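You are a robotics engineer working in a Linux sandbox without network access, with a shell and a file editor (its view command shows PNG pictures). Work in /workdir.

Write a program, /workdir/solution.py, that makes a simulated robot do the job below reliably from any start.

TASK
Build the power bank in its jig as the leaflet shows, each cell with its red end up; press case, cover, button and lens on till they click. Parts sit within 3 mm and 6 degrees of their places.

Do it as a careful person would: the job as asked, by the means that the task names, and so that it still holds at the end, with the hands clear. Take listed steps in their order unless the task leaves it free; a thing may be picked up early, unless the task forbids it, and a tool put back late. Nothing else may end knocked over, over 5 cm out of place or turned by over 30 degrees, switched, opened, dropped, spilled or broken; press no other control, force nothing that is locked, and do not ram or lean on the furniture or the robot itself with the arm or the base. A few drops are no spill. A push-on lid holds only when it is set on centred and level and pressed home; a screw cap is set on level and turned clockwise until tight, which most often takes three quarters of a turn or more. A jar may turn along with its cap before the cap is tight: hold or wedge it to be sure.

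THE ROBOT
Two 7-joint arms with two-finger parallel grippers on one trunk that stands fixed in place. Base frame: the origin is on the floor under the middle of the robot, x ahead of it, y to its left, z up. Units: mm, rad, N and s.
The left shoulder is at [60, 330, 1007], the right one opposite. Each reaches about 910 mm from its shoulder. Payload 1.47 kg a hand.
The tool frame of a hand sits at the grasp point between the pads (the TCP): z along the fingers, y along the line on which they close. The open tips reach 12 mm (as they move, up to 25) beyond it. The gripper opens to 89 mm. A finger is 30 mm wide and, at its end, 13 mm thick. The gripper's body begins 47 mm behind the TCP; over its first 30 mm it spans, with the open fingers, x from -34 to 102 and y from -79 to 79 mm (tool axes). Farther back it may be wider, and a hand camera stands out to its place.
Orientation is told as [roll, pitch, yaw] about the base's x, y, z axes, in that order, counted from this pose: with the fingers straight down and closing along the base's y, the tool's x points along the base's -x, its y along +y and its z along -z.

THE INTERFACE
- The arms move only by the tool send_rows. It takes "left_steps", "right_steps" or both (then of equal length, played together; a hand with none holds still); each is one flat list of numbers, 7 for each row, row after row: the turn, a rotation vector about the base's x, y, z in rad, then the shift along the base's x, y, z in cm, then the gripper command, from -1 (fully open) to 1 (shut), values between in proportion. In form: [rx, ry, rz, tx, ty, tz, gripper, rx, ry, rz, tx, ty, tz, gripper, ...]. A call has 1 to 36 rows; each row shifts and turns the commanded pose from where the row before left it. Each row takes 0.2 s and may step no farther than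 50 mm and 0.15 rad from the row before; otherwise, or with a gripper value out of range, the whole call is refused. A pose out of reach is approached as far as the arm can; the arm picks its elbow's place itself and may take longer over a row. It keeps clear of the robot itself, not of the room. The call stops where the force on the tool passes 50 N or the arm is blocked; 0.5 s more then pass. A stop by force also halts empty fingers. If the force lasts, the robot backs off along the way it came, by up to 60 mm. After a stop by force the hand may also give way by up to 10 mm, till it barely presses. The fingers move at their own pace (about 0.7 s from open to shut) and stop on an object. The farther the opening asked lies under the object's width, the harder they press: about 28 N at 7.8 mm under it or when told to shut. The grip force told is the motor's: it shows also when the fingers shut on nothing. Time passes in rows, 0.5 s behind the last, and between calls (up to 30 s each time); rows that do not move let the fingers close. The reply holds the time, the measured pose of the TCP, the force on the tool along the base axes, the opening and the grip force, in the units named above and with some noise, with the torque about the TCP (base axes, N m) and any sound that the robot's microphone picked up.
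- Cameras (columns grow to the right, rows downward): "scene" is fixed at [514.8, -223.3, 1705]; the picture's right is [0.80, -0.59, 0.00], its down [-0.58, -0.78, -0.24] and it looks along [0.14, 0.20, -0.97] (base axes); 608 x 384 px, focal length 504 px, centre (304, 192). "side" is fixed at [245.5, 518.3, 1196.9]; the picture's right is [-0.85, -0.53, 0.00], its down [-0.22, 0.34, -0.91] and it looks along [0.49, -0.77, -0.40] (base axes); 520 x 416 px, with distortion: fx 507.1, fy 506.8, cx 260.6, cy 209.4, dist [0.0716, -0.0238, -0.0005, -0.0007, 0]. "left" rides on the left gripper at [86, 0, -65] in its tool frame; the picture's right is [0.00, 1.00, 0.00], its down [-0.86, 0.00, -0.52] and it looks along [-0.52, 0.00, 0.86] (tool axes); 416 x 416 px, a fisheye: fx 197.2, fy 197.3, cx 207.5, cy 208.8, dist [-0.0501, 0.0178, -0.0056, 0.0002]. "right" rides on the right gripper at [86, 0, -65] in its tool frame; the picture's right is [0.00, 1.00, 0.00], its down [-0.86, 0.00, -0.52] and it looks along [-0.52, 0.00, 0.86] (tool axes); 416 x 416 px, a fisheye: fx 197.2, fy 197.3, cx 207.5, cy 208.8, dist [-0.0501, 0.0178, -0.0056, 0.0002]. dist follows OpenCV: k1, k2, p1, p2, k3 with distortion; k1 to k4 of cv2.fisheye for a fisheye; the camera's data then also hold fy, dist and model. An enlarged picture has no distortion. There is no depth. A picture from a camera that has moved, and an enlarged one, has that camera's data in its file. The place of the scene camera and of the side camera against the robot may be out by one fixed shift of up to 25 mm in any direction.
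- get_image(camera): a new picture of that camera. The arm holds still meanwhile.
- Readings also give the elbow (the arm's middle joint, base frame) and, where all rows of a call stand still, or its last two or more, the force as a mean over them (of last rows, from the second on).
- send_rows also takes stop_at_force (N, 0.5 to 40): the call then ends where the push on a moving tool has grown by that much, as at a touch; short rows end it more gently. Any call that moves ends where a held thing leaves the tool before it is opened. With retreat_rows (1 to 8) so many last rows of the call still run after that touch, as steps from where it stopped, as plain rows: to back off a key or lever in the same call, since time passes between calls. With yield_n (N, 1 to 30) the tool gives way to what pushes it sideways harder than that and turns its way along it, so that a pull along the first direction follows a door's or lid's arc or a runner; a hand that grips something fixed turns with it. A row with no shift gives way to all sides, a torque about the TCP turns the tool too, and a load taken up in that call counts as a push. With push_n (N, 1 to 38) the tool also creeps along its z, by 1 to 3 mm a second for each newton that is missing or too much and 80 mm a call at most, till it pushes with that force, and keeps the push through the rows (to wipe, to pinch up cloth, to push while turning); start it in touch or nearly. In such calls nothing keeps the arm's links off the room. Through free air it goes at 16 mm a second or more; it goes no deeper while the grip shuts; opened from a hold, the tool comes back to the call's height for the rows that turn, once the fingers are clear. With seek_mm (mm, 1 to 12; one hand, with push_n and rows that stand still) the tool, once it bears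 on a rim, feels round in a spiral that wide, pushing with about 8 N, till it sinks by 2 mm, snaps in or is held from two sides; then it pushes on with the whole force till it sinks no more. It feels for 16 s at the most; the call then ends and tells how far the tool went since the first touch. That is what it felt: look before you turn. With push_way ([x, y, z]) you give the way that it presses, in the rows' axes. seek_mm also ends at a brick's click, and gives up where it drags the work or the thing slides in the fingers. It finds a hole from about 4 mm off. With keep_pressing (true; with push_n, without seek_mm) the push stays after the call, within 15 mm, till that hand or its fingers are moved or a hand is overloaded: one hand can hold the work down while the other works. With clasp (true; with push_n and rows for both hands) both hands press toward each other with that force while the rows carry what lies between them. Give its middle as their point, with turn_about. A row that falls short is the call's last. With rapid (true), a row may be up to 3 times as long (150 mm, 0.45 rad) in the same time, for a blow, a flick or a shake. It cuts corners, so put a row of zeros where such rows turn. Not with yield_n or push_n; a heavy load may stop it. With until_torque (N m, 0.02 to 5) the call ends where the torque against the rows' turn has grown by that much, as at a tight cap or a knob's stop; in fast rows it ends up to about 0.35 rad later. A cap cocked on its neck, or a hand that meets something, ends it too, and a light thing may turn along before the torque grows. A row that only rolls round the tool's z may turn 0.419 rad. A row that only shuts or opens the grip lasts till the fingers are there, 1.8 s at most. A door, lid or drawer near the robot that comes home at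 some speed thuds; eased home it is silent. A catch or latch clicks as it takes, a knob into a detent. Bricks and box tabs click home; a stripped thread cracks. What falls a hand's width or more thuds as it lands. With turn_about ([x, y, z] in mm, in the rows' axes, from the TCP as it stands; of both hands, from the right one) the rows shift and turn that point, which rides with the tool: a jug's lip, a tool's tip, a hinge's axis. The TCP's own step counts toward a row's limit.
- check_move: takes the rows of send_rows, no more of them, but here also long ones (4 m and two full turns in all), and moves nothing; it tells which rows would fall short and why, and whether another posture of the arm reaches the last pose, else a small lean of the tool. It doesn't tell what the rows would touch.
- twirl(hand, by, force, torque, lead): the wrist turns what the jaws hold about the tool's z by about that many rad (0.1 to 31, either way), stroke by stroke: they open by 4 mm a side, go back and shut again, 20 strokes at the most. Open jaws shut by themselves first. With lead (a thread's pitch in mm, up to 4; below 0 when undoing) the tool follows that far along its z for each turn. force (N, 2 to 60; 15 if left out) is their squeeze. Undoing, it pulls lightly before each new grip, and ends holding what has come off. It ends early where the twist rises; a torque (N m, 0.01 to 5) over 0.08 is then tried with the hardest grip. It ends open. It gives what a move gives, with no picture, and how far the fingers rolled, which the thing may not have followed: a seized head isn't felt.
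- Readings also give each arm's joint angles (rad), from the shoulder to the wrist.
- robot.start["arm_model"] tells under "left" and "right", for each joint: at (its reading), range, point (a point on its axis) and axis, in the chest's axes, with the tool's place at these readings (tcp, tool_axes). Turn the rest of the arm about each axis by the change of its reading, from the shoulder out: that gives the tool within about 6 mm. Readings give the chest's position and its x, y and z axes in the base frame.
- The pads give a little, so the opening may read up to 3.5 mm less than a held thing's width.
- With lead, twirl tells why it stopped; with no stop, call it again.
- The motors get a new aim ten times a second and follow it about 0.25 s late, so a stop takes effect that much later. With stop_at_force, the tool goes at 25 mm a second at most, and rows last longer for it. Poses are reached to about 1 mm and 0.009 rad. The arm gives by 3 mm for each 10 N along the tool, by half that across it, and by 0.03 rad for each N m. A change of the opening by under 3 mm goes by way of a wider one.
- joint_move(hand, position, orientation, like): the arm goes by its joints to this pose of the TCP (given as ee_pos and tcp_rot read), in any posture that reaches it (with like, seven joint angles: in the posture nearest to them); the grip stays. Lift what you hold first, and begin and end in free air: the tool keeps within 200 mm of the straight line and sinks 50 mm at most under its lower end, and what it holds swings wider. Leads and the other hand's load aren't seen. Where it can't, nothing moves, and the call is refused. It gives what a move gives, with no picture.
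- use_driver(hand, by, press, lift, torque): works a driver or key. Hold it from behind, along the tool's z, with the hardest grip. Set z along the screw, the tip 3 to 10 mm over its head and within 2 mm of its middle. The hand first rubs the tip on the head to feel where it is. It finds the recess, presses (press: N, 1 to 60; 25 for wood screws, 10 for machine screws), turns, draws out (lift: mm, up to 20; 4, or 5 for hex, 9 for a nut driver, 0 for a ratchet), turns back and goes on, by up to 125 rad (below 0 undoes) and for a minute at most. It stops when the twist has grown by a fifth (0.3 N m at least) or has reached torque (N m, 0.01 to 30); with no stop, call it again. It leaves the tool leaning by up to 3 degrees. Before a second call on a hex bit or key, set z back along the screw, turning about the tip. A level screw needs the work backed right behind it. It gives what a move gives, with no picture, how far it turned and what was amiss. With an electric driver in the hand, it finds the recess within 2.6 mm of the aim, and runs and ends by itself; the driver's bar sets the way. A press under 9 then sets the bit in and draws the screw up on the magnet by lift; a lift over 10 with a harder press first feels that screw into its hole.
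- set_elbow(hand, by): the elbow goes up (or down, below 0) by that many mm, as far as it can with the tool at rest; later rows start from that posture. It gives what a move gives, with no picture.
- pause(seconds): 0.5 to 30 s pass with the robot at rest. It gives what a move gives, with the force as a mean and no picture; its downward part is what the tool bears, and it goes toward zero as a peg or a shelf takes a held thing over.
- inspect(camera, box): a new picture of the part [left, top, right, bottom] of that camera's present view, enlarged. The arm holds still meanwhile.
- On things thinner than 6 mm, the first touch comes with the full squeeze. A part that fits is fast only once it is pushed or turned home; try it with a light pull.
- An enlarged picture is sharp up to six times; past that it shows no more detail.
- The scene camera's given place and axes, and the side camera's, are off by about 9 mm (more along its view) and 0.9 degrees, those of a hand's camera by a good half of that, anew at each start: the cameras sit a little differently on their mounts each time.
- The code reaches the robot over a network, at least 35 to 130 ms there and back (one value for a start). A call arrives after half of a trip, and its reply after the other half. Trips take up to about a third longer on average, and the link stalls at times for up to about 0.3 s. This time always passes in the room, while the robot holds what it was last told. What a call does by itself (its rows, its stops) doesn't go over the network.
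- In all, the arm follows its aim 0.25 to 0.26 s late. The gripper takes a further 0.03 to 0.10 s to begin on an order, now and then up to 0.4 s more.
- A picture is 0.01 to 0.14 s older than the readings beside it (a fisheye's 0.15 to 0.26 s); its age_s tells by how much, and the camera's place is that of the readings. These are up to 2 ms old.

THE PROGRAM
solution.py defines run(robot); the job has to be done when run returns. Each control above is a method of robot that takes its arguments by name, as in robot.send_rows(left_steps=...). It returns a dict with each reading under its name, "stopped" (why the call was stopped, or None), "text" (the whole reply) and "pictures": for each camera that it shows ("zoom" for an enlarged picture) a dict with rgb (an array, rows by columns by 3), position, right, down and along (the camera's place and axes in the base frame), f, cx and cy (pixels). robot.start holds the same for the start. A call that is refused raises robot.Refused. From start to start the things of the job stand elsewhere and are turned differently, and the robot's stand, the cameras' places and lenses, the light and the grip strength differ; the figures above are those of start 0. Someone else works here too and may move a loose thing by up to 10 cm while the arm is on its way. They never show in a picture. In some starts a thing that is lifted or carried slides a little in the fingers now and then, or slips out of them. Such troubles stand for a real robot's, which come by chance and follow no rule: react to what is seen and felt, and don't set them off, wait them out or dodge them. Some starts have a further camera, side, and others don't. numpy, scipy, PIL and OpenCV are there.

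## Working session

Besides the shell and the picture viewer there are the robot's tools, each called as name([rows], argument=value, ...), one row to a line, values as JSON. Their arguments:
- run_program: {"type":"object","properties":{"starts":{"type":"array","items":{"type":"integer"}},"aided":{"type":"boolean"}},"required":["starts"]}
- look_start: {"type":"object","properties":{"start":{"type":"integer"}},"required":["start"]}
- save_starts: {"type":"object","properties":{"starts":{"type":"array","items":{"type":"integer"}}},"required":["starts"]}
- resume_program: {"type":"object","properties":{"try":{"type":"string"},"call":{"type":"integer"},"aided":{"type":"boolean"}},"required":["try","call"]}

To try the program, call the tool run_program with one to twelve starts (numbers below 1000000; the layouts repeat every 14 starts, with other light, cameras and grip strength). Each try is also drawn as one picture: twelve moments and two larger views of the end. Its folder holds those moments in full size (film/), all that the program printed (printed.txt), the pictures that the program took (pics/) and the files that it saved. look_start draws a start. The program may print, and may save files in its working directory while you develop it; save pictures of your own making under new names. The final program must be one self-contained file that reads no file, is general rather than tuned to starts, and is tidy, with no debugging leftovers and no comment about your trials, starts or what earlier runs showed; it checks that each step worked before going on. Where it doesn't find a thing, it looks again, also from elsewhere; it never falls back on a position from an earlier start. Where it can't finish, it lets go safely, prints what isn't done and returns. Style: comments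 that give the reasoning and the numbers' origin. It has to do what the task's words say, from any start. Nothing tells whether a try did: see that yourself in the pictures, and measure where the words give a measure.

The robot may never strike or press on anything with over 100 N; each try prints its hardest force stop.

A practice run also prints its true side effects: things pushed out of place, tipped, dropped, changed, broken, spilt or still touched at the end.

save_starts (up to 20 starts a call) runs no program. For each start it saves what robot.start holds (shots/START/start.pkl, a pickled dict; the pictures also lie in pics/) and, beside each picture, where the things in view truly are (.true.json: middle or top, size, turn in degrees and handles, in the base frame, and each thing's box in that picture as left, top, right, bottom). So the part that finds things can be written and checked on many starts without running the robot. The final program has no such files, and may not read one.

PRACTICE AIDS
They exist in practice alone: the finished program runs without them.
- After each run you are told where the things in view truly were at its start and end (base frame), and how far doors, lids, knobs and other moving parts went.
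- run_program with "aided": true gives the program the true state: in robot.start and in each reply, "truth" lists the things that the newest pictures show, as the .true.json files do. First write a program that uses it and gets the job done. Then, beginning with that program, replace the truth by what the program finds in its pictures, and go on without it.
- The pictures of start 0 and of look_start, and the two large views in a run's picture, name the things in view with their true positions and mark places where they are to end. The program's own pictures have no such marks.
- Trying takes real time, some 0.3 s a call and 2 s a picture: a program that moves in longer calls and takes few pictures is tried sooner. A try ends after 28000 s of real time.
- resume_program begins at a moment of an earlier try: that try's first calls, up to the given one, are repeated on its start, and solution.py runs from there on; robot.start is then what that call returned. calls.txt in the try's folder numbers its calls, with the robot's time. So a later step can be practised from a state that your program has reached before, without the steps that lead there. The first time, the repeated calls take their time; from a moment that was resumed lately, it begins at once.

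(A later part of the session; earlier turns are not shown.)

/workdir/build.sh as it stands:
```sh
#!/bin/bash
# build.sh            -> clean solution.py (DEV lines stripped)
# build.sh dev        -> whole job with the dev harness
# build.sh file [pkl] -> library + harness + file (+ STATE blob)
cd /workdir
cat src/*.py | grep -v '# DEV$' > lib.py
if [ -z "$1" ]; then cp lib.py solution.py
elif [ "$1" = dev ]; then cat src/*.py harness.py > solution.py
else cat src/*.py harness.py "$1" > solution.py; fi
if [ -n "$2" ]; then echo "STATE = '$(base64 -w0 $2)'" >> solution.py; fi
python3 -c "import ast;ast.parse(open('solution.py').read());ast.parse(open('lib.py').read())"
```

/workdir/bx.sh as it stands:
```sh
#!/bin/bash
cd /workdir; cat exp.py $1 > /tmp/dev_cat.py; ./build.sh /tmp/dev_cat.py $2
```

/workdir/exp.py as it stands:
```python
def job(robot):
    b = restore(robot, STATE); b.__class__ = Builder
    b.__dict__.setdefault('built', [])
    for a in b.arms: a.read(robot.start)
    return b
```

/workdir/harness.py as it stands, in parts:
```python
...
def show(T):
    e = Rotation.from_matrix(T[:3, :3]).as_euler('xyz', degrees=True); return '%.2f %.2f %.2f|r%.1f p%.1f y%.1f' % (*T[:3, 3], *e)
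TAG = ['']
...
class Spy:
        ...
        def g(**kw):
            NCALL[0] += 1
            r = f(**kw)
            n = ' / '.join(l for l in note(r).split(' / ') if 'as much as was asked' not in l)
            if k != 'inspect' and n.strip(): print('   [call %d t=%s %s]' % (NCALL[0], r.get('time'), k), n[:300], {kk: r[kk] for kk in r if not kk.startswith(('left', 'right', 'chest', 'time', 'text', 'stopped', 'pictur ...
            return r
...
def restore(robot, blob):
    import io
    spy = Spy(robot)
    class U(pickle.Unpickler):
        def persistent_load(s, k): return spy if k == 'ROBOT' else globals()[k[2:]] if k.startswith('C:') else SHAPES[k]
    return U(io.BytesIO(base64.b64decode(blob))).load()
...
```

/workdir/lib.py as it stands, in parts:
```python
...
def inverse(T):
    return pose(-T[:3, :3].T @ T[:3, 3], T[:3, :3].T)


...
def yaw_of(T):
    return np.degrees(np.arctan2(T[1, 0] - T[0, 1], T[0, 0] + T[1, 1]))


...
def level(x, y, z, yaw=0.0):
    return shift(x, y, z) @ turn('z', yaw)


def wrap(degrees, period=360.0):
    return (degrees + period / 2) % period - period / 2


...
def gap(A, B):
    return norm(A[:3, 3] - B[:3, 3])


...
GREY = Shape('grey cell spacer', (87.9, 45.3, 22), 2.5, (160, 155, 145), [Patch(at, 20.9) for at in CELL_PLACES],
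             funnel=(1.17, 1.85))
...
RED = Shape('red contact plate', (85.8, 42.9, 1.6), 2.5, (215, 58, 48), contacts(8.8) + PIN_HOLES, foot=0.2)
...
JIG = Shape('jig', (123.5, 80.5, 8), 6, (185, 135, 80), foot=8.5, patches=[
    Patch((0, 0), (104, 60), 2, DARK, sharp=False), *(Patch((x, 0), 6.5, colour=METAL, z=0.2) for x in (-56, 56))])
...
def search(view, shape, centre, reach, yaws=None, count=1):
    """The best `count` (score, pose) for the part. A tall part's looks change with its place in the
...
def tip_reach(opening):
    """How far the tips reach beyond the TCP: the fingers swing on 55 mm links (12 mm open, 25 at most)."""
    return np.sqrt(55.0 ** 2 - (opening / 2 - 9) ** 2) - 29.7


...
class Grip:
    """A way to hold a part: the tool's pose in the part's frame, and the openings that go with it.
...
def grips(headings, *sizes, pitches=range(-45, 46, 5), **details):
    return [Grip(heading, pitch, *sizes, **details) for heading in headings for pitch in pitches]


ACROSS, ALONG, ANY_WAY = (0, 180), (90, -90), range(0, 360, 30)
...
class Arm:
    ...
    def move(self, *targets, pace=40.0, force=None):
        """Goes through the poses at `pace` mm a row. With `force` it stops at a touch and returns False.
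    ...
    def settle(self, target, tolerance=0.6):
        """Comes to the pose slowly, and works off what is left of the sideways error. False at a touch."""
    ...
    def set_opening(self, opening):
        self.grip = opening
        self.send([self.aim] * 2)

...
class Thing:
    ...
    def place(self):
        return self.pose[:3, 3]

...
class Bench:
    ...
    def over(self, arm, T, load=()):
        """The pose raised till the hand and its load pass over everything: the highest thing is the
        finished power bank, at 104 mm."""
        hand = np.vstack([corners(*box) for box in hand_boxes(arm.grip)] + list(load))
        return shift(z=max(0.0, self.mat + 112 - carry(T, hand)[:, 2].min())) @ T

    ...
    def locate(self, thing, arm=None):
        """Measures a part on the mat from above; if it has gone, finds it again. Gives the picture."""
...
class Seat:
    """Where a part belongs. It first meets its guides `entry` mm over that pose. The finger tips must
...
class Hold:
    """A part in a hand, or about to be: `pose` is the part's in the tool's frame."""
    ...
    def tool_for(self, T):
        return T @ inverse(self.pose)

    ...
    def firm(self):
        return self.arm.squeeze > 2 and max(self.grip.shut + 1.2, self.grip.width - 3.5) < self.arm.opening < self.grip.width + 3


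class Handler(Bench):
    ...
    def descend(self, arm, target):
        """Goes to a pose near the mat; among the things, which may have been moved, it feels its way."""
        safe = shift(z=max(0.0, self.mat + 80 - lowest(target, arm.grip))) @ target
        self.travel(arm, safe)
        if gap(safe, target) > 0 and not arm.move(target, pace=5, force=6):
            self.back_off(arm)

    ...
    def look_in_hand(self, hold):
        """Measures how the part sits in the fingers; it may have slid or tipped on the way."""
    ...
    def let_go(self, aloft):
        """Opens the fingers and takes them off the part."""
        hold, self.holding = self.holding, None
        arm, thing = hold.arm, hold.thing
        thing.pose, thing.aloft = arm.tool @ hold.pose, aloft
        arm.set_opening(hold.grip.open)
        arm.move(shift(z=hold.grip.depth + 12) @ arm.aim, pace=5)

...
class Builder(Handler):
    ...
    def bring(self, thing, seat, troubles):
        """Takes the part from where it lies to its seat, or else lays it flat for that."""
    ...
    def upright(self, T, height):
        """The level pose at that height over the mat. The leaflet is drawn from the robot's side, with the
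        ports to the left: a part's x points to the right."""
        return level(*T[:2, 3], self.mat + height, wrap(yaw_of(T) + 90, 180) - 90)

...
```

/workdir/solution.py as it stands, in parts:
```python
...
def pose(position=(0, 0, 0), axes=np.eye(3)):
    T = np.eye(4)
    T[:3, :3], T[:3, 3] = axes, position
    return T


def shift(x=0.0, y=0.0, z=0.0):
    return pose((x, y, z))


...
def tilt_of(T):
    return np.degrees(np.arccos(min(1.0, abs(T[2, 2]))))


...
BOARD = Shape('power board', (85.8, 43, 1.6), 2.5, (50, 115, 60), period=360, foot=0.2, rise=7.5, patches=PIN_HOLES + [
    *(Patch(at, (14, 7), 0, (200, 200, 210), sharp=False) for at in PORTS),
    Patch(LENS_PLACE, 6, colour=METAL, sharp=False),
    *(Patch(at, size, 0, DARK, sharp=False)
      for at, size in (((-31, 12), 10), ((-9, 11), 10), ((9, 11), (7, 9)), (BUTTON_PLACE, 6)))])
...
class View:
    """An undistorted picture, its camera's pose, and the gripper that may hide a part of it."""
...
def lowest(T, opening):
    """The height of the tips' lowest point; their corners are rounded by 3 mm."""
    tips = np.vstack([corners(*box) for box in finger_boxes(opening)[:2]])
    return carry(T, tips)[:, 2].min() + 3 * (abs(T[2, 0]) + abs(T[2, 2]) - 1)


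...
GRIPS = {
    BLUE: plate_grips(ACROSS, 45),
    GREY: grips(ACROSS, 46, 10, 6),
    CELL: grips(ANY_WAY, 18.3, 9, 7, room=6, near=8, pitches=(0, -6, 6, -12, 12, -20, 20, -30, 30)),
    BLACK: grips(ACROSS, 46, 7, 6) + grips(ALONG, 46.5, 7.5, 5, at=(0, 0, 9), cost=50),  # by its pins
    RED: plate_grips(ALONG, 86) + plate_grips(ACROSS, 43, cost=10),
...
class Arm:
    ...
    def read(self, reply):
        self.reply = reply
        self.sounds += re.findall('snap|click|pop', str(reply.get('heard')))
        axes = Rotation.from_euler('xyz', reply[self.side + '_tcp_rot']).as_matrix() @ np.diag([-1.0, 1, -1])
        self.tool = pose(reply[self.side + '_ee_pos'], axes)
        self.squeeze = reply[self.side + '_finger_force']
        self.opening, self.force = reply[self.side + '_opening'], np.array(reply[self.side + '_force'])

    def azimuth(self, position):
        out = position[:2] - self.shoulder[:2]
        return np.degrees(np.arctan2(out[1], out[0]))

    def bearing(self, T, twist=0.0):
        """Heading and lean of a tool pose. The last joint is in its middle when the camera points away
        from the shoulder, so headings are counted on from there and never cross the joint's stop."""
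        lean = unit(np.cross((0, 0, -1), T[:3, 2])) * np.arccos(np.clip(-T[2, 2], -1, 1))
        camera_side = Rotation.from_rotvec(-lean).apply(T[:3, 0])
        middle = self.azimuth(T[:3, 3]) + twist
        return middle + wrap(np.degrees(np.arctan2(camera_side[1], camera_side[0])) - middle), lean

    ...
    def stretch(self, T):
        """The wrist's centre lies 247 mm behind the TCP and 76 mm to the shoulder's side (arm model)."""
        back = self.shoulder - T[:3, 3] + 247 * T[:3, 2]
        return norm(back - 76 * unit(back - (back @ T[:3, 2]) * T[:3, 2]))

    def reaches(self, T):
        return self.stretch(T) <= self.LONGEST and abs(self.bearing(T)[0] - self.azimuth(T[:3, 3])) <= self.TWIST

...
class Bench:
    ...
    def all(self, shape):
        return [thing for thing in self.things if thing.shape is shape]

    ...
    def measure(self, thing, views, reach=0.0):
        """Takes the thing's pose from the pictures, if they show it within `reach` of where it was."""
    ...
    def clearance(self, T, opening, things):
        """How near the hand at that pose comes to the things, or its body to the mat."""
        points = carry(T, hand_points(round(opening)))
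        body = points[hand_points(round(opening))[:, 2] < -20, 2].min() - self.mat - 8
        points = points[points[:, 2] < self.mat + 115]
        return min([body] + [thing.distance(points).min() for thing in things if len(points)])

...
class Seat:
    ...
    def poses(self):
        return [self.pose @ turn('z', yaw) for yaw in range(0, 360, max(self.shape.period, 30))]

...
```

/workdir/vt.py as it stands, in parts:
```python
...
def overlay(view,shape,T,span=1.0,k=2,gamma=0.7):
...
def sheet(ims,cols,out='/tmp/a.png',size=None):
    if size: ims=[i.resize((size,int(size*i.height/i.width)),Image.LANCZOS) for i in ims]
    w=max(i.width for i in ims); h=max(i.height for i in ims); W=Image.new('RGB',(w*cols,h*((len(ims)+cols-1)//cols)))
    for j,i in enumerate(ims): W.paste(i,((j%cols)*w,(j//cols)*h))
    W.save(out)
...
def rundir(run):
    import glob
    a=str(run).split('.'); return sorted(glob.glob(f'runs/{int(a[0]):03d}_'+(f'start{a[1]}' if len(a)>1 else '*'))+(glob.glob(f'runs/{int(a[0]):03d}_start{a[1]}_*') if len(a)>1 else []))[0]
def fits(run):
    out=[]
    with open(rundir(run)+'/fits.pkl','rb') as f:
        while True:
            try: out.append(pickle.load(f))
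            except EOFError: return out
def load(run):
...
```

View /tmp/a.png

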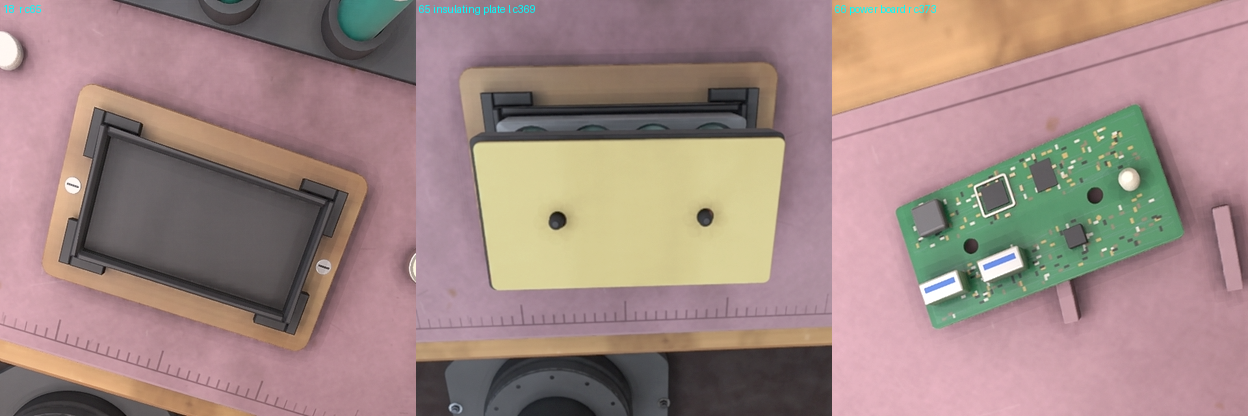

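```bash
cd /workdir && ./build.sh dev && cat > st.py <<'E'
# offline access to the saved states
import sys, io, base64
sys.argv=sys.argv
src=open('/workdir/solution.py').read() if False else ''.join(open(f).read() for f in sorted(__import__('glob').glob('/workdir/src/*.py')))+open('/workdir/harness.py').read()
exec(src)
fit=_fit
print=builtins.print
import vt
def state(run,n):
    class R: start={}; Refused=Exception
    return restore(R(), base64.b64encode(open(vt.rundir(run)+'/state_%02d.pkl'%n,'rb').read()))
def views(run):
    out=[]
    for w in vt.load(run):
        v=View.__new__(View); v.__dict__.update(w.__dict__); out.append(v)
    return out
E
cat > t20.py <<'E'
from st import *
b=state('27.5',13); V=views('27.5')
th=b.all(BOARD)[0]; print(show(th.pose))
print(b.measure(th,[V[66]],12), show(th.pose))
seat=b.seat
for grip in GRIPS[BOARD]:
    for arm in b.arms:
        pick=th.pose@grip.pose
        ok=[ (arm.reaches(g@grip.pose), arm.reaches(shift(z=seat.entry+20)@g@grip.pose)) for g in seat.poses()]
        if arm.stretch(pick)<645 and grip.width==35: print(arm.side,grip.heading,grip.cost,'str %.0f %.0f'%(arm.stretch(pick),arm.stretch(shift(z=35)@pick)),'tw %.0f'%(arm.bearing(pick)[0]-arm.azimuth(pick[:3,3])),'low %.1f'%(lowest(pick,grip.width)-b.mat),ok,'tilt %.0f'%tilt_of(pick), 'clear %.1f'%b.clearance(pick,grip.open,[t for t in b.things if t is not th]))
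E
python3 t20.py
```

```text
842.91 -25.02 743.77|r-11.6 p-0.3 y-81.5
True 843.33 -25.29 743.12|r-13.4 p-0.1 y-81.4
```

```bash
cd /workdir && cat > t20.py <<'E'
from st import *
b=state('27.5',13); V=views('27.5')
th=b.all(BOARD)[0]; b.measure(th,[V[66]],12)
seat=b.seat
for grip in grips(ALONG, 35, 6, 5, at=(-22.5, -10, 7.5), room=4,pitches=range(-75,76,5)):
    for arm in b.arms:
        pick=th.pose@grip.pose
        ok=[ (arm.reaches(g@grip.pose), arm.reaches(shift(z=seat.entry+20)@g@grip.pose)) for g in seat.poses()]
        if arm.stretch(pick)<660 and grip.width==35: print(arm.side,grip.heading,grip.cost,'str %.0f %.0f'%(arm.stretch(pick),arm.stretch(shift(z=35)@pick)),'tw %.0f'%(arm.bearing(pick)[0]-arm.azimuth(pick[:3,3])),'low %.1f'%(lowest(pick,grip.width)-b.mat),ok,'tilt %.0f'%tilt_of(pick), 'clear %.1f'%b.clearance(pick,grip.open,[t for t in b.things if t is not th]))
E
python3 t20.py; for s in 13 7 2 9 11 15; do echo == $s; grep -B3 -A0 "did not get" runs/027_start$s/log.txt | grep -v "^--" | cut -c1-150; done
```

```text
right 90 45.0 str 649 647 tw -14 low 9.8 [(np.True_, np.True_)] tilt 32 clear 39.7
right 90 50.0 str 636 633 tw -14 low 9.6 [(np.True_, np.True_)] tilt 37 clear 36.0
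left 90 50.0 str 655 652 tw 32 low 9.6 [(np.True_, np.True_)] tilt 37 clear 36.0
right 90 55.0 str 625 621 tw -14 low 9.4 [(np.True_, np.True_)] tilt 42 clear 30.5
left 90 55.0 str 645 642 tw 32 low 9.4 [(np.True_, np.True_)] tilt 42 clear 30.5
right 90 60.0 str 617 611 tw -14 low 9.1 [(np.True_, np.True_)] tilt 47 clear 27.9
left 90 60.0 str 637 632 tw 32 low 9.1 [(np.True_, np.True_)] tilt 47 clear 27.9
right 90 65.0 str 611 605 tw -14 low 8.8 [(np.True_, np.True_)] tilt 52 clear 21.7
left 90 65.0 str 631 625 tw 32 low 8.8 [(np.True_, np.True_)] tilt 52 clear 21.7
right 90 70.0 str 608 601 tw -14 low 8.3 [(np.True_, np.True_)] tilt 57 clear 11.7
left 90 70.0 str 626 620 tw 32 low 8.3 [(np.True_, np.True_)] tilt 57 clear 11.7
right 90 75.0 str 608 600 tw -14 low 7.6 [(np.True_, np.True_)] tilt 62 clear 1.4
left 90 75.0 str 625 618 tw 32 low 7.6 [(np.True_, np.True_)] tilt 62 clear 1.4
right -90 75.0 str 608 600 tw 166 low 7.6 [(np.False_, np.False_)] tilt 62 clear -42.1
left -90 75.0 str 625 618 tw -148 low 7.6 [(np.False_, np.False_)] tilt 62 clear -42.1
right -90 70.0 str 608 601 tw 166 low 8.3 [(np.False_, np.False_)] tilt 57 clear -31.0
left -90 70.0 str 626 620 tw -148 low 8.3 [(np.False_, np.False_)] tilt 57 clear -31.0
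right -90 65.0 str 611 605 tw 166 low 8.8 [(np.False_, np.False_)] tilt 52 clear -20.0
left -90 65.0 str 631 625 tw -148 low 8.8 [(np.False_, np.False_)] tilt 52 clear -20.0
right -90 60.0 str 617 611 tw 166 low 9.1 [(np.False_, np.False_)] tilt 47 clear -10.0
left -90 60.0 str 637 632 tw -148 low 9.1 [(np.False_, np.False_)] tilt 47 clear -10.0
right -90 55.0 str 625 621 tw 166 low 9.4 [(np.False_, np.False_)] tilt 42 clear -5.1
left -90 55.0 str 645 642 tw -148 low 9.4 [(np.False_, np.False_)] tilt 42 clear -5.1
right -90 50.0 str 636 633 tw 166 low 9.6 [(np.False_, np.False_)] tilt 37 clear 3.5
left -90 50.0 str 655 652 tw -148 low 9.6 [(np.False_, np.False_)] tilt 37 clear 3.5
right -90 45.0 str 649 647 tw 166 low 9.8 [(np.False_, np.False_)] tilt 32 clear 14.6
== 13
== 13 power board  call 354 t 572 view 68
  plan right cost 35.0 w 35 depth 6 tilt 36 816.54 -29.25 744.64|r-0.3 p-8.7 y-87.1
  closed 38.5 21.7 [0.  0.1 0.6] off [ 0.38  0.57 -0.83]
the fingers did not get the power board; trying again
  plan right cost 30.0 w 35 depth 6 tilt 30 816.78 -31.57 745.25|r-0.8 p-7.2 y-81.8
  closed 38.9 27.7 [-0.5 -0.3  0.8] off [0.24 0.02 0.25]
the fingers did not get the power board; trying again
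== 7
== 11 red contact plate  call 298 t 500 view 58
  plan right cost 5 w 86 depth 4.5 tilt 5 656.12 -275.80 745.78|r0.2 p0.2 y99.7
  closed 84.0 3.2 [-0.2 -2.1  2.9] off [ 0.25 -0.95  3.54]
the fingers did not get the red contact plate; trying again
== 2
  plan right cost 0.0 w 12.8 depth 3.0 tilt 0 602.26 -14.27 745.23|r-0.0 p-0.0 y0.0
   [call 509 t=806.7 send_rows] stops so far: 1, the hardest at 50 N / stopped in row 1 (right hand): the force on the tool passed its limit at 50 N (
  closed 5.7 0.5 [1.  0.  3.2] off [0.1  0.14 2.19]
the fingers did not get the button; trying again
== 9
== 16 button  call 453 t 738 view 84
  plan right cost 0.0 w 12.8 depth 3.0 tilt 0 587.03 -17.34 744.23|r0.0 p-0.0 y-0.0
  closed 3.8 0.6 [-0.2  0.4  3.6] off [1.05 0.49 2.66]
the fingers did not get the button; trying again
== 17 lens  call 492 t 799 view 92
  plan right cost 5.0 w 18 depth 4.0 tilt 5 547.98 -221.61 745.02|r-0.0 p-0.0 y-0.0
  closed 6.3 8.6 [-2.8  0.4  9.9] off [1.99 1.06 6.07]
the fingers did not get the lens; trying again
   [call 504 t=819.7 send_rows] stopped in row 1 (right hand): the held thing left the tool; the commanded pose is now the measured one {}
  plan right cost 5.0 w 18 depth 4.0 tilt 5 548.66 -221.28 745.02|r0.0 p0.0 y0.0
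  closed 12.1 0.0 [-0.3 -0.2  1.7] off [0.67 1.21 2.56]
the fingers did not get the lens; trying again
== 11
== 17 lens  call 530 t 900 view 98
  plan right cost 5.0 w 18 depth 4.0 tilt 5 623.70 -248.40 746.15|r0.0 p0.0 y0.0
  closed 14.0 3.3 [-0.9 -0.2  3.6] off [ 0.74 -0.    1.76]
the fingers did not get the lens; trying again
== 15
  plan right cost 5.0 w 12.8 depth 3.0 tilt 5 571.71 -29.37 744.93|r0.0 p-0.0 y-0.0
   [call 458 t=787.6 send_rows] stopped in row 1 (right hand): the held thing left the tool; the commanded pose is now the measured one {}
  closed 2.4 2.4 [-0.7  0.6  2.1] off [ 1.29 -0.07  3.71]
the fingers did not get the button; trying again
  plan right cost 5.0 w 12.8 depth 3.0 tilt 5 572.72 -28.88 744.90|r-0.0 p-0.0 y-0.0
  closed 6.6 1.1 [ 2.  -0.3  4. ] off [ 1.79 -0.07  3.11]
the fingers did not get the button; trying again
  plan right cost 5.0 w 12.8 depth 3.0 tilt 5 572.57 -28.88 744.92|r0.0 p0.0 y-0.0
  closed 5.3 14.0 [1.3 0.1 5.7] off [1.98 0.18 4.54]
the fingers did not get the button; trying again
== 17 lens  call 511 t 872 view 95
  plan right cost 5.0 w 18 depth 4.0 tilt 5 569.05 -217.79 745.73|r0.0 p0.0 y0.0
  closed 11.8 0.1 [-0.6  0.   2.1] off [0.27 0.52 1.86]
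the fingers did not get the lens; trying again
```

```bash
cd /workdir && cat > t21.py <<'E'
import glob,re,sys
for name in sys.argv[2:]:
  print('#####',name)
  for d in sorted(glob.glob('runs/%s_start*'%sys.argv[1])):
    L=open(d+'/log.txt').read().split('\n'); M=[l for l in open(d+'/moves.txt')]
    on=False
    marks=[(l,int(re.search(r'call (\d+)',l).group(1))) for l in L if l.startswith('==')]
    for k,(l,c) in enumerate(marks):
        if name not in l: continue
        c2=marks[k+1][1] if k+1<len(marks) else 1e9
        i=L.index(l); j=L.index(marks[k+1][0]) if k+1<len(marks) else len(L)
        plans=[x for x in L[i:j] if x.startswith('  plan')]
        out=[]
        for n,x in enumerate(L[i:j]):
            if x.startswith('  plan'): p=x
            if x.startswith('  closed'): out.append((p,x,L[i+n+1]))
        ms=[m for m in M if c<int(m.split()[0])<=c2]
        pre=[m for a,m in zip(ms,ms[1:]) if "'pace': 2, 'force': 3.5" in m or "'pace': 0.8" in m]
        for (p,x,y),m in zip(out,pre):
            print(d[-7:].split('t')[-1].rjust(2),re.search(r'tilt \d+',p).group(0),'z',p.split('|')[0].split()[-1],'pre',re.search(r'err (\[.*?\])',m).group(1),re.search(r'F (\[.*?\])',m).group(1),x,'|',y[:60])
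E
python3 t21.py 027 button lens | cut -c1-220
```

```text
##### button
11 tilt 35 z 745.34 pre [-0.55  0.47 -0.34] [0.6 0.  0.6]   closed 11.0 9.9 [-1.  -0.2  2.8] off [-0.55  1.37  0.86] |    [call 489 t=811.6 send_rows] stopped in row 3 (right hand
11 tilt 40 z 745.31 pre [-0.02  0.4  -0.62] [-0.7  0.2  0.3]   closed 12.7 14.4 [-0.1  0.5  0.1] off [ 0.08  0.4  -0.52] |   in hand q 1.00 [-0.01 -0.6   0.84] [ 0.01 -0.01  0.  ] 12.
12 tilt 45 z 745.05 pre [-0.09  0.47 -0.56] [-0.3 -0.7 -0.1]   closed 13.0 16.9 [ 0.2 -0.2  0. ] off [-0.09  0.37 -0.56] |   in hand q 1.00 [ 0.03 -0.11 -0.19] [ 0. -0. -0.] 13.0 17.0
13 tilt 45 z 745.31 pre [ 0.47  0.04 -0.23] [ 1.6 -0.6 -0.1]   closed 12.7 15.9 [ 0.3  0.6 -0.2] off [ 0.37  0.14 -0.23] |   in hand q 1.00 [ 0.2   0.25 -1.85] [ 0. -0. -0.] 12.7 16.1
15 tilt 5 z 744.93 pre [-0.61 -0.07  0.01] [0.5 0.9 0.8]   closed 2.4 2.4 [-0.7  0.6  2.1] off [ 1.29 -0.07  3.71] | the fingers did not get the button; trying again
15 tilt 5 z 744.90 pre [0.59 0.03 0.91] [-0.5 -0.3  0.3]   closed 6.6 1.1 [ 2.  -0.3  4. ] off [ 1.79 -0.07  3.11] | the fingers did not get the button; trying again
15 tilt 5 z 744.92 pre [-0.02 -0.42  0.04] [0.4 0.2 0.3]   closed 5.3 14.0 [1.3 0.1 5.7] off [1.98 0.18 4.54] | the fingers did not get the button; trying again
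15 tilt 0 z 744.90 pre [0.4  0.11 0.13] [-0.6 -0.3  0.6]   closed 13.0 27.6 [-0.6 -1.  -0.6] off [0.4  0.11 0.23] |   in hand q 1.00 [-0.   -0.43  0.15] [ 0.  0. -0.] 12.6 27.4
 2 tilt 0 z 745.23 pre [-0.3  -0.86  0.29] [-0.5  0.5 -1.1]   closed 5.7 0.5 [1.  0.  3.2] off [0.1  0.14 2.19] | the fingers did not get the button; trying again
 2 tilt 0 z 745.21 pre [ 0.51  0.56 -0.86] [-0.6 -0.8 -0.6]   closed 13.3 22.1 [ 0.5  0.5 -0.3] off [ 0.41  0.56 -0.96] |    [call 522 t=827.1 send_rows] stops so far: 1, the hardest
 6 tilt 0 z 745.13 pre [ 0.01  0.37 -0.63] [-0.3  0.4  0.5]   closed 13.1 16.9 [ 0.3 -0.3  0.6] off [ 0.01  0.37 -0.63] |   in hand q 0.88 [-0.   -0.28 -0.06] [-0. -0. -0.] 13.1 16.5
 7 tilt 0 z 744.54 pre [ 0.33  0.61 -0.11] [-0.5  0.2  0.4]   closed 12.8 22.3 [-0.2  0.3 -0.1] off [0.43 0.41 0.09] |   in hand q 0.89 [-0.01 -0.88  1.78] [-0. -0. -0.] 12.8 22.3
 9 tilt 0 z 744.23 pre [ 0.25 -0.41  0.46] [0.  0.7 0.7]   closed 3.8 0.6 [-0.2  0.4  3.6] off [1.05 0.49 2.66] | the fingers did not get the button; trying again
 9 tilt 0 z 744.21 pre [-0.19 -0.43 -0.44] [-0.2 -0.2 -0.5]   closed 13.0 17.2 [-0.1 -0.5  0.4] off [-0.09 -0.53 -0.24] |   in hand q 1.00 [-0.01  0.02  0.94] [ 0.01  0.   -0.  ] 13.
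##### lens
11 tilt 5 z 746.15 pre [-0.06  0.2  -0.64] [-0.8  1.3  0.1]   closed 14.0 3.3 [-0.9 -0.2  3.6] off [ 0.74 -0.    1.76] | the fingers did not get the lens; trying again
11 tilt 5 z 746.15 pre [-0.11  0.35 -0.76] [ 0.6 -0.2 -0.5]   closed 17.8 11.7 [ 0.3 -0.1  0.2] off [-0.01  0.05 -0.56] |   in hand q 0.87 [ 0.01 -0.24  0.05] [-0.    0.01  0.  ] 17.
12 tilt 40 z 745.88 pre [-0.39  0.32 -0.43] [-0.7  0.1 -0.1]   closed 18.5 19.4 [ 0.3 -0.3  0.3] off [-0.39  0.42 -0.43] |   in hand q 0.82 [ 0.1   0.44 -2.14] [-0. -0. -0.] 18.5 18.9
13 tilt 5 z 746.13 pre [-0.44 -0.25 -0.37] [ 0.1 -0.3  1.1]   closed 17.6 16.3 [-0.2  0.8  0.7] off [-1.14 -0.95 -0.37] |   in hand q 0.75 [ 0.01 -1.25 -1.28] [-0.03 -0.   -0.  ] 17.
15 tilt 5 z 745.73 pre [-0.43  0.12  0.16] [0.  0.5 0.3]   closed 11.8 0.1 [-0.6  0.   2.1] off [0.27 0.52 1.86] | the fingers did not get the lens; trying again
15 tilt 5 z 745.74 pre [-0.11 -0.08 -0.86] [ 0.7 -0.1 -0.2]   closed 17.5 18.8 [ 0.3 -0.6  0.2] off [-0.21 -0.28 -0.86] |   in hand q 0.82 [ 0.   -0.31  0.09] [-0.01  0.   -0.  ] 17.
 2 tilt 5 z 746.03 pre [ 0.49  0.3  -0.6 ] [-0.5 -0.1  0.8]   closed 18.1 16.6 [ 0.2 -0.4  0. ] off [ 0.49  0.3  -0.6 ] |    [call 550 t=868.1 send_rows] stops so far: 1, the hardest
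 6 tilt 5 z 745.96 pre [-0.28  0.45 -0.27] [-0.9  0.5  0.1]   closed 17.8 14.1 [-0.3 -0.1  0.7] off [-0.28  0.45 -0.27] |   in hand q 0.77 [ 0.01 -0.43 -0.98] [-0.02 -0.   -0.  ] 17.
 7 tilt 5 z 745.35 pre [-0.26  0.28 -0.41] [-0.6 -0.4  0. ]   closed 18.0 16.7 [-0.8 -0.4 -0.3] off [-0.26  0.28 -0.31] |   in hand q 0.81 [-0.01 -0.46  1.2 ] [-0.01 -0.01 -0.  ] 18.
 9 tilt 5 z 745.02 pre [-0.11 -0.04 -0.23] [ 0.3  0.1 -0.6]   closed 6.3 8.6 [-2.8  0.4  9.9] off [1.99 1.06 6.07] | the fingers did not get the lens; trying again
 9 tilt 5 z 745.02 pre [0.57 1.11 2.26] [ 0.4 -0.5 -0.3]   closed 12.1 0.0 [-0.3 -0.2  1.7] off [0.67 1.21 2.56] | the fingers did not get the lens; trying again
 9 tilt 5 z 745.04 pre [0.78 0.45 1.05] [-0.3  0.  -0.3]   closed 17.8 19.1 [0.4 0.5 0.1] off [0.78 0.45 0.95] |   in hand q 0.77 [-0.    0.7   0.29] [-0.01 -0.   -0.  ] 17.
```

```bash
cd /workdir && cat > t22.py <<'E'
from vt import *
ims=[]
for run,name in (('27.9','RED'),('27.11','RED'),('27.15','RED'),('27.17','RED'),('27.12','BLACK'),('27.12','LENS')):
    V=load(run); F=[f for f in fits(run) if f['shape']==name and V[f['views'][0]].tag]
    for f in F[:5]: print(run,f['views'],show(f['T']),'q %.2f'%f['q'])
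    prev=None
    for f in F[:5]:
        if prev is not None and len(f['views'])==1 and (f['q']<0.5 or gap(f['T'],prev['T'])>3):
            im=overlay(V[f['views'][0]],globals()[name],f['T'],k=1); ImageDraw.Draw(im).text((3,3),f"{run} {f['views']} q{f['q']:.2f}",fill=(0,255,255)); ims.append(im); break
        prev=f
sheet(ims,3)
E
python3 t22.py
```

```text
27.9 [62] 675.41 -301.33 744.36 | r16.1 p0.6 y88.65 q 1.00
27.9 [63] 675.75 -301.12 744.27 | r16.1 p0.7 y89.00 q 0.36
27.9 [64] 675.49 -301.19 744.49 | r16.0 p0.6 y88.60 q 1.00
27.9 [65] 675.86 -301.09 744.54 | r15.6 p0.6 y88.97 q 0.41
27.9 [66] 594.96 -117.66 842.92 | r0.8 p-0.1 y90.58 q 1.00
27.11 [60] 681.08 -279.47 743.44 | r14.1 p0.1 y95.19 q 1.00
27.11 [61] 687.42 -278.69 750.72 | r4.4 p1.8 y91.92 q 0.31
27.11 [62] 680.84 -279.85 743.68 | r13.9 p0.0 y95.16 q 1.00
27.11 [63] 688.32 -278.28 751.29 | r4.7 p1.9 y92.14 q 0.30
27.11 [64] 593.13 -118.97 844.41 | r-0.9 p0.8 y90.24 q 0.99
27.15 [61] 664.05 -297.50 744.94 | r-0.0 p-0.1 y81.93 q 1.00
27.15 [62] 664.19 -297.35 745.29 | r-0.1 p0.2 y82.12 q 0.39
27.15 [63] 664.02 -297.73 745.21 | r-0.5 p0.2 y81.87 q 1.00
27.15 [64] 664.13 -297.53 745.20 | r0.0 p0.1 y81.99 q 0.52
27.15 [63, 64] 664.03 -297.72 745.12 | r0.1 p-0.1 y81.83 q 0.76
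27.17 [61] 659.66 -303.48 745.40 | r-0.0 p0.3 y89.95 q 1.00
27.17 [62] 660.53 -303.48 745.81 | r1.5 p3.2 y86.31 q 0.18
27.17 [63] 659.79 -303.29 745.27 | r-0.6 p0.4 y89.92 q 1.00
27.17 [64] 645.71 -301.74 750.35 | r-46.2 p3.5 y86.42 q 1.00
27.17 [65] 591.87 -117.96 844.18 | r0.8 p0.6 y90.65 q 1.00
27.12 [53] 652.42 53.94 748.94 | r-0.0 p-0.0 y100.50 q 1.00
27.12 [54] 653.72 54.81 748.55 | r-0.0 p0.0 y103.15 q 0.05
27.12 [56] 624.53 81.58 748.44 | r0.0 p0.2 y98.58 q 1.00
27.12 [57] 624.50 81.33 748.74 | r0.0 p0.0 y98.70 q 0.99
27.12 [58] 624.46 81.47 748.92 | r-0.0 p0.1 y98.67 q 1.00
27.12 [88] 596.62 -199.10 745.88 | r-0.0 p0.0 y-0.00 q 0.83
27.12 [89] 595.89 -197.73 745.85 | r0.0 p-0.0 y-0.00 q 0.14
27.12 [90] 596.31 -197.48 745.88 | r-0.0 p-0.0 y0.00 q 0.75
27.12 [91] 596.28 -198.83 745.89 | r0.0 p0.0 y0.00 q 0.61
27.12 [90, 91] 595.89 -198.19 745.69 | r0.0 p-0.0 y-0.00 q 0.65
```

View /tmp/a.png

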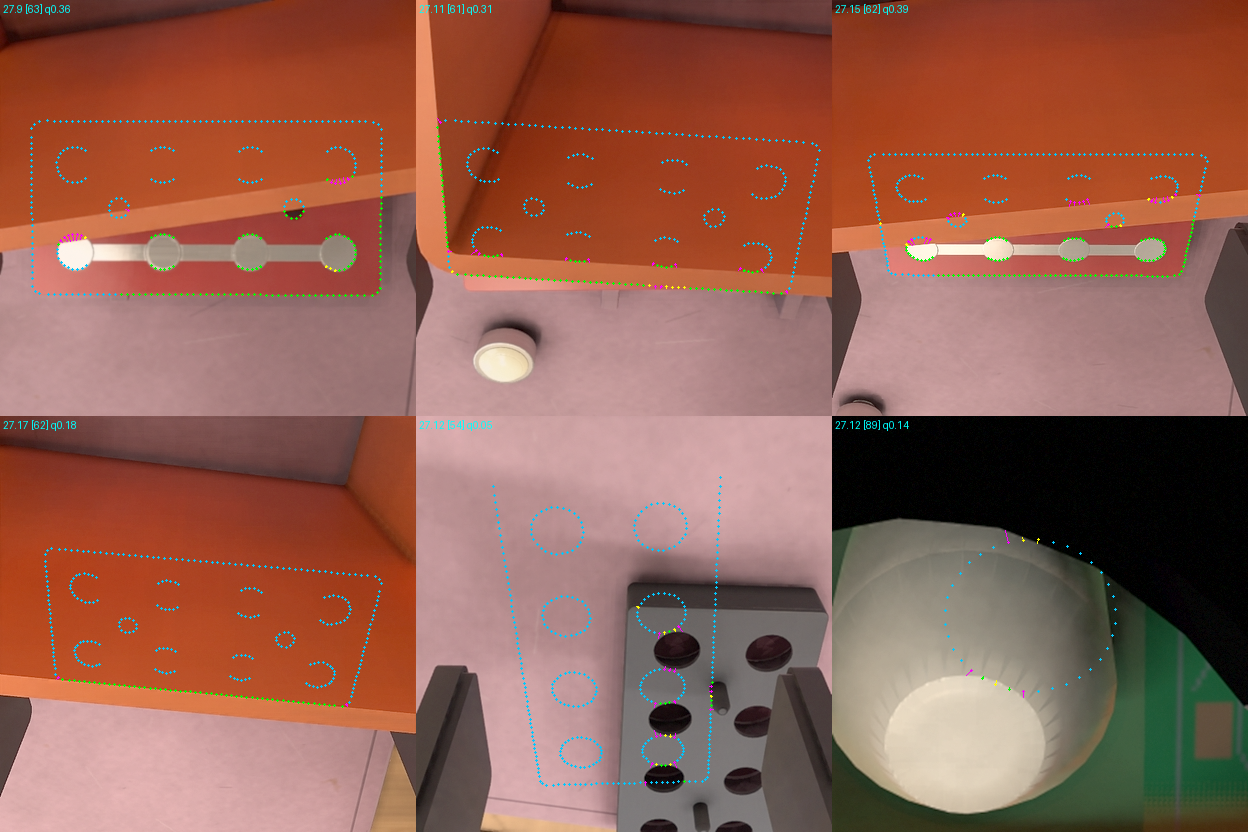

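```bash
cd /workdir && grep -h -A2 -E "depth (1.6|3.0) " runs/02[47]_start*/log.txt | grep -v -E "^--" | grep -A2 -E "w (45|86|43) " | cut -c1-140 | head -30; cat exp.py; cat d12.py | head -50; grep -h "== 0" runs/027_start*/log.txt
```

```text
  plan left cost 12 w 86 depth 3.0 tilt 13 727.77 68.55 745.01|r-13.3 p2.2 y97.4
  closed 85.8 10.7 [0.5 2.3 1.6] off [-0.2   0.63 -1.27]
  in hand q 0.91 [ 0.63 -0.62  0.44] [ 0.57 -0.1   0.12] 85.8 10.7
--
  plan left cost 65 w 45 depth 1.6 tilt 35 582.15 60.02 745.73|r0.1 p0.1 y94.7
  closed 44.4 7.9 [-0.7 -0.3  1.1] off [-0.96 -0.65 -0.34]
  in hand q 0.91 [0.46 0.88 0.65] [ 1.36 -0.44 -0.39] 44.4 8.1

def job(robot):
    b = restore(robot, STATE); b.__class__ = Builder
    b.__dict__.setdefault('built', [])
    for a in b.arms: a.read(robot.start)
    return b
def run(robot):
    b = job(robot); R, L = b.right, b.left
    thing = b.all(BUTTON)[0]
    for k, (heading, pitch, depth, sq) in enumerate([(90, 5, 3.8, 5), (90, 0, 3.8, 5), (90, 0, 2.8, 3.2), (90, 0, 3.3, 8)]):
        TAG[0] = 'b%d' % k
        view = b.locate(thing, R)
        hold = Hold(R, thing, Grip(heading, pitch, 12.6, depth, sq, room=3.5, near=6), None)
        b.pick(hold, view, False)
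        home = R.tool @ shift(z=12)
        b.look_in_hand(hold) if 0 else None
        v1 = R.picture(Thing(BUTTON, R.tool @ hold.pose).points(12))
        b.travel(R, tool_pose((600, -130, b.mat + 170), -90), hold.load())
        P = R.tool @ hold.pose
        v2 = R.picture(Thing(BUTTON, P).points(12))
        T = tool_pose(P[:3, 3], 90, lean_toward(-90, 45)) @ shift(-17.6, 0, -123)
        b.travel(L, T)
        v3 = L.picture(Thing(BUTTON, P).points(14))
        print('EXP', k, v1.id, v2.id, v3.id, 'hold', hold.pose[:3, 3], show(P))
        with open('holds.pkl', 'ab') as f: pickle.dump(dict(k=k, ids=(v1.id, v2.id, v3.id), pose=hold.pose), f)
        b.park(L)
        b.travel(R, shift(z=12) @ hold.tool_for(thing.pose), hold.load())
        R.settle(shift(z=4) @ hold.tool_for(thing.pose))
        R.move(shift(z=-5) @ hold.tool_for(thing.pose), pace=0.7, force=2.5)
        print('touch', (R.tool - hold.tool_for(thing.pose))[:3, 3], R.force)
        b.let_go(hold)
== 0 blue contact plate  call 75 t 149 view 22
== 0 blue contact plate  call 65 t 138 view 19
== 0 blue contact plate  call 75 t 141 view 22
== 0 blue contact plate  call 68 t 140 view 20
== 0 blue contact plate  call 65 t 137 view 19
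== 0 blue contact plate  call 65 t 137 view 19
== 0 blue contact plate  call 73 t 140 view 22
== 0 blue contact plate  call 65 t 140 view 19
== 0 blue contact plate  call 65 t 137 view 19
== 0 blue contact plate  call 64 t 131 view 19
== 0 blue contact plate  call 74 t 148 view 22
```

```bash
cd /workdir && grep -H "== 0" runs/027_start15/log.txt && cat > d13.py <<'E'
def run(robot):
    b = job(robot); R, L = b.right, b.left
    jig = b.all(JIG)[0]; grey = b.all(GREY)[0]; spot = grey.pose.copy()
    b.bring(grey, Seat(GREY, b.upright(jig.pose, 33.6), 8.4, b.mat + 19.6), 0)
    thing = b.all(RED)[0]
    home = level(*spot[:2, 3], b.mat + 1.6, -90)
    b.bring(thing, Seat(RED, home, 4, b.mat), 1); thing.aloft = False
    trials = [(h, w, p, push, sq) for push in (0, 1.0) for h, w in ((0, 43), (90, 86)) for p in (0, 20, 45) for sq in (3.2,)]
    trials += [(0, 43, 0, 1.0, 6), (0, 43, 45, 1.0, 6), (0, 43, 10, 2.0, 3.2), (0, 43, 55, 0.5, 3.2)]
    for k, (heading, width, pitch, push, sq) in enumerate(trials):
        TAG[0] = 'r%d' % k
        try:
            b.locate(thing, R)
            thing.pose = level(*thing.place[:2], b.mat + 1.6, wrap(yaw_of(thing.pose) + 90, 180) - 90)
            grip = Grip(heading, pitch, width, 1.6, sq, room=3.5)
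            target = thing.pose @ grip.pose
            R.grip = grip.open
            room = b.clearance(target, grip.open, [t for t in b.things if t is not thing])
            print('EXP', k, heading, width, pitch, push, sq, show(thing.pose), 'room %.0f' % room, R.reaches(target))
            if room < 1 or not R.reaches(target): continue
            b.descend(R, shift(z=12) @ target)
            arc = (tip_reach(grip.width) - tip_reach(grip.open)) * -target[2, 2]
            R.settle(shift(z=3.6) @ target)
            R.move(shift(z=-arc - 3) @ target, pace=0.8, force=2.5)
            print('   touch', (R.tool - target)[:3, 3], 'arc %.2f' % arc, R.force)
            R.move(shift(z=arc - push) @ R.aim)
            print('   before', (R.tool - target)[:3, 3], R.force)
            R.set_opening(grip.shut)
            print('   closed', R.opening, R.squeeze, (R.tool - target)[:3, 3], R.force)
            hold = Hold(R, thing, grip, home); hold.pose = inverse(R.tool) @ thing.pose
            R.move(shift(z=12) @ R.aim, pace=5)
            print('   lifted', R.opening, R.squeeze, hold.firm())
            if hold.firm():
                b.holding = hold
                b.look_in_hand(hold)
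                R.move(shift(y=30, z=20) @ R.aim, shift(z=5) @ R.aim, pace=30)
                b.look_in_hand(hold)
                R.move(shift(z=-4) @ hold.tool_for(level(*home[:3, 3], -90)), pace=2, force=2.5)
                b.let_go(False)
        except Miss as m:
            print('   MISS', m); b.holding = None
            R.set_opening(grip.open); R.move(b.over(R, R.aim))
E
./bx.sh d13.py runs/027_start15/state_00.pkl
```

```text
runs/027_start15/log.txt:== 0 blue contact plate  call 65 t 137 view 19
```

resume_program(try="027_start15", call=65)

```text
start 15: the program ran to its end; ended at 596 s after 304 calls; force stops 0; side effects: none; picture: runs/028_start15/film.png
truly, at the start (base frame, mm): blue contact plate middle [559.0, 64.0, 744.0], turned -87.0 degrees; grey cell spacer middle [583.0, -298.0, 748.0], turned -91.0 degrees; round cell middle [700.0, -51.0, 773.0], turned -91.0 degrees; round cell middle [699.0, -101.0, 773.0], turned -91.0 degrees; round cell middle [698.0, -151.0, 773.0], turned -91.0 degrees; round cell middle [697.0, -201.0, 773.0], turned -91.0 degrees; round cell middle [652.0, -50.0, 773.0], turned -91.0 degrees; round cell middle [651.0, -100.0, 773.0], turned -91.0 degrees; round cell middle [650.0, -150.0, 773.0], turned -91.0 degrees; round cell middle [649.0, -200.0, 773.0], turned -91.0 degrees; black cell spacer middle [671.0, 62.0, 747.0], turned -80.0 degrees; red contact plate middle [664.0, -297.0, 745.0], turned -98.0 degrees; insulating plate middle [754.0, 66.0, 745.0], turned -92.0 degrees; power board middle [774.0, -39.0, 742.0], turned -82.0 degrees; orange case middle [750.0, -298.0, 774.0], turned -91.0 degrees; top cover middle [820.0, -183.0, 740.0], turned -81.0 degrees
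truly, at the end (base frame, mm): blue contact plate middle [559.0, 64.0, 744.0], turned -87.0 degrees; grey cell spacer middle [592.0, -118.0, 760.0], turned -90.0 degrees; round cell middle [700.0, -51.0, 773.0], turned -91.0 degrees; round cell middle [699.0, -101.0, 773.0], turned -91.0 degrees; round cell middle [698.0, -151.0, 773.0], turned -91.0 degrees; round cell middle [697.0, -201.0, 773.0], turned -91.0 degrees; round cell middle [652.0, -50.0, 773.0], turned -91.0 degrees; round cell middle [651.0, -100.0, 773.0], turned -91.0 degrees; round cell middle [650.0, -150.0, 773.0], turned -91.0 degrees; round cell middle [649.0, -200.0, 773.0], turned -91.0 degrees; black cell spacer middle [671.0, 62.0, 747.0], turned -80.0 degrees; red contact plate middle [584.0, -297.0, 738.0], turned -90.0 degrees; insulating plate middle [754.0, 66.0, 745.0], turned -92.0 degrees; power board middle [774.0, -39.0, 742.0], turned -82.0 degrees; orange case middle [750.0, -298.0, 774.0], turned -91.0 degrees; top cover middle [820.0, -183.0, 740.0], turned -81.0 degrees
```

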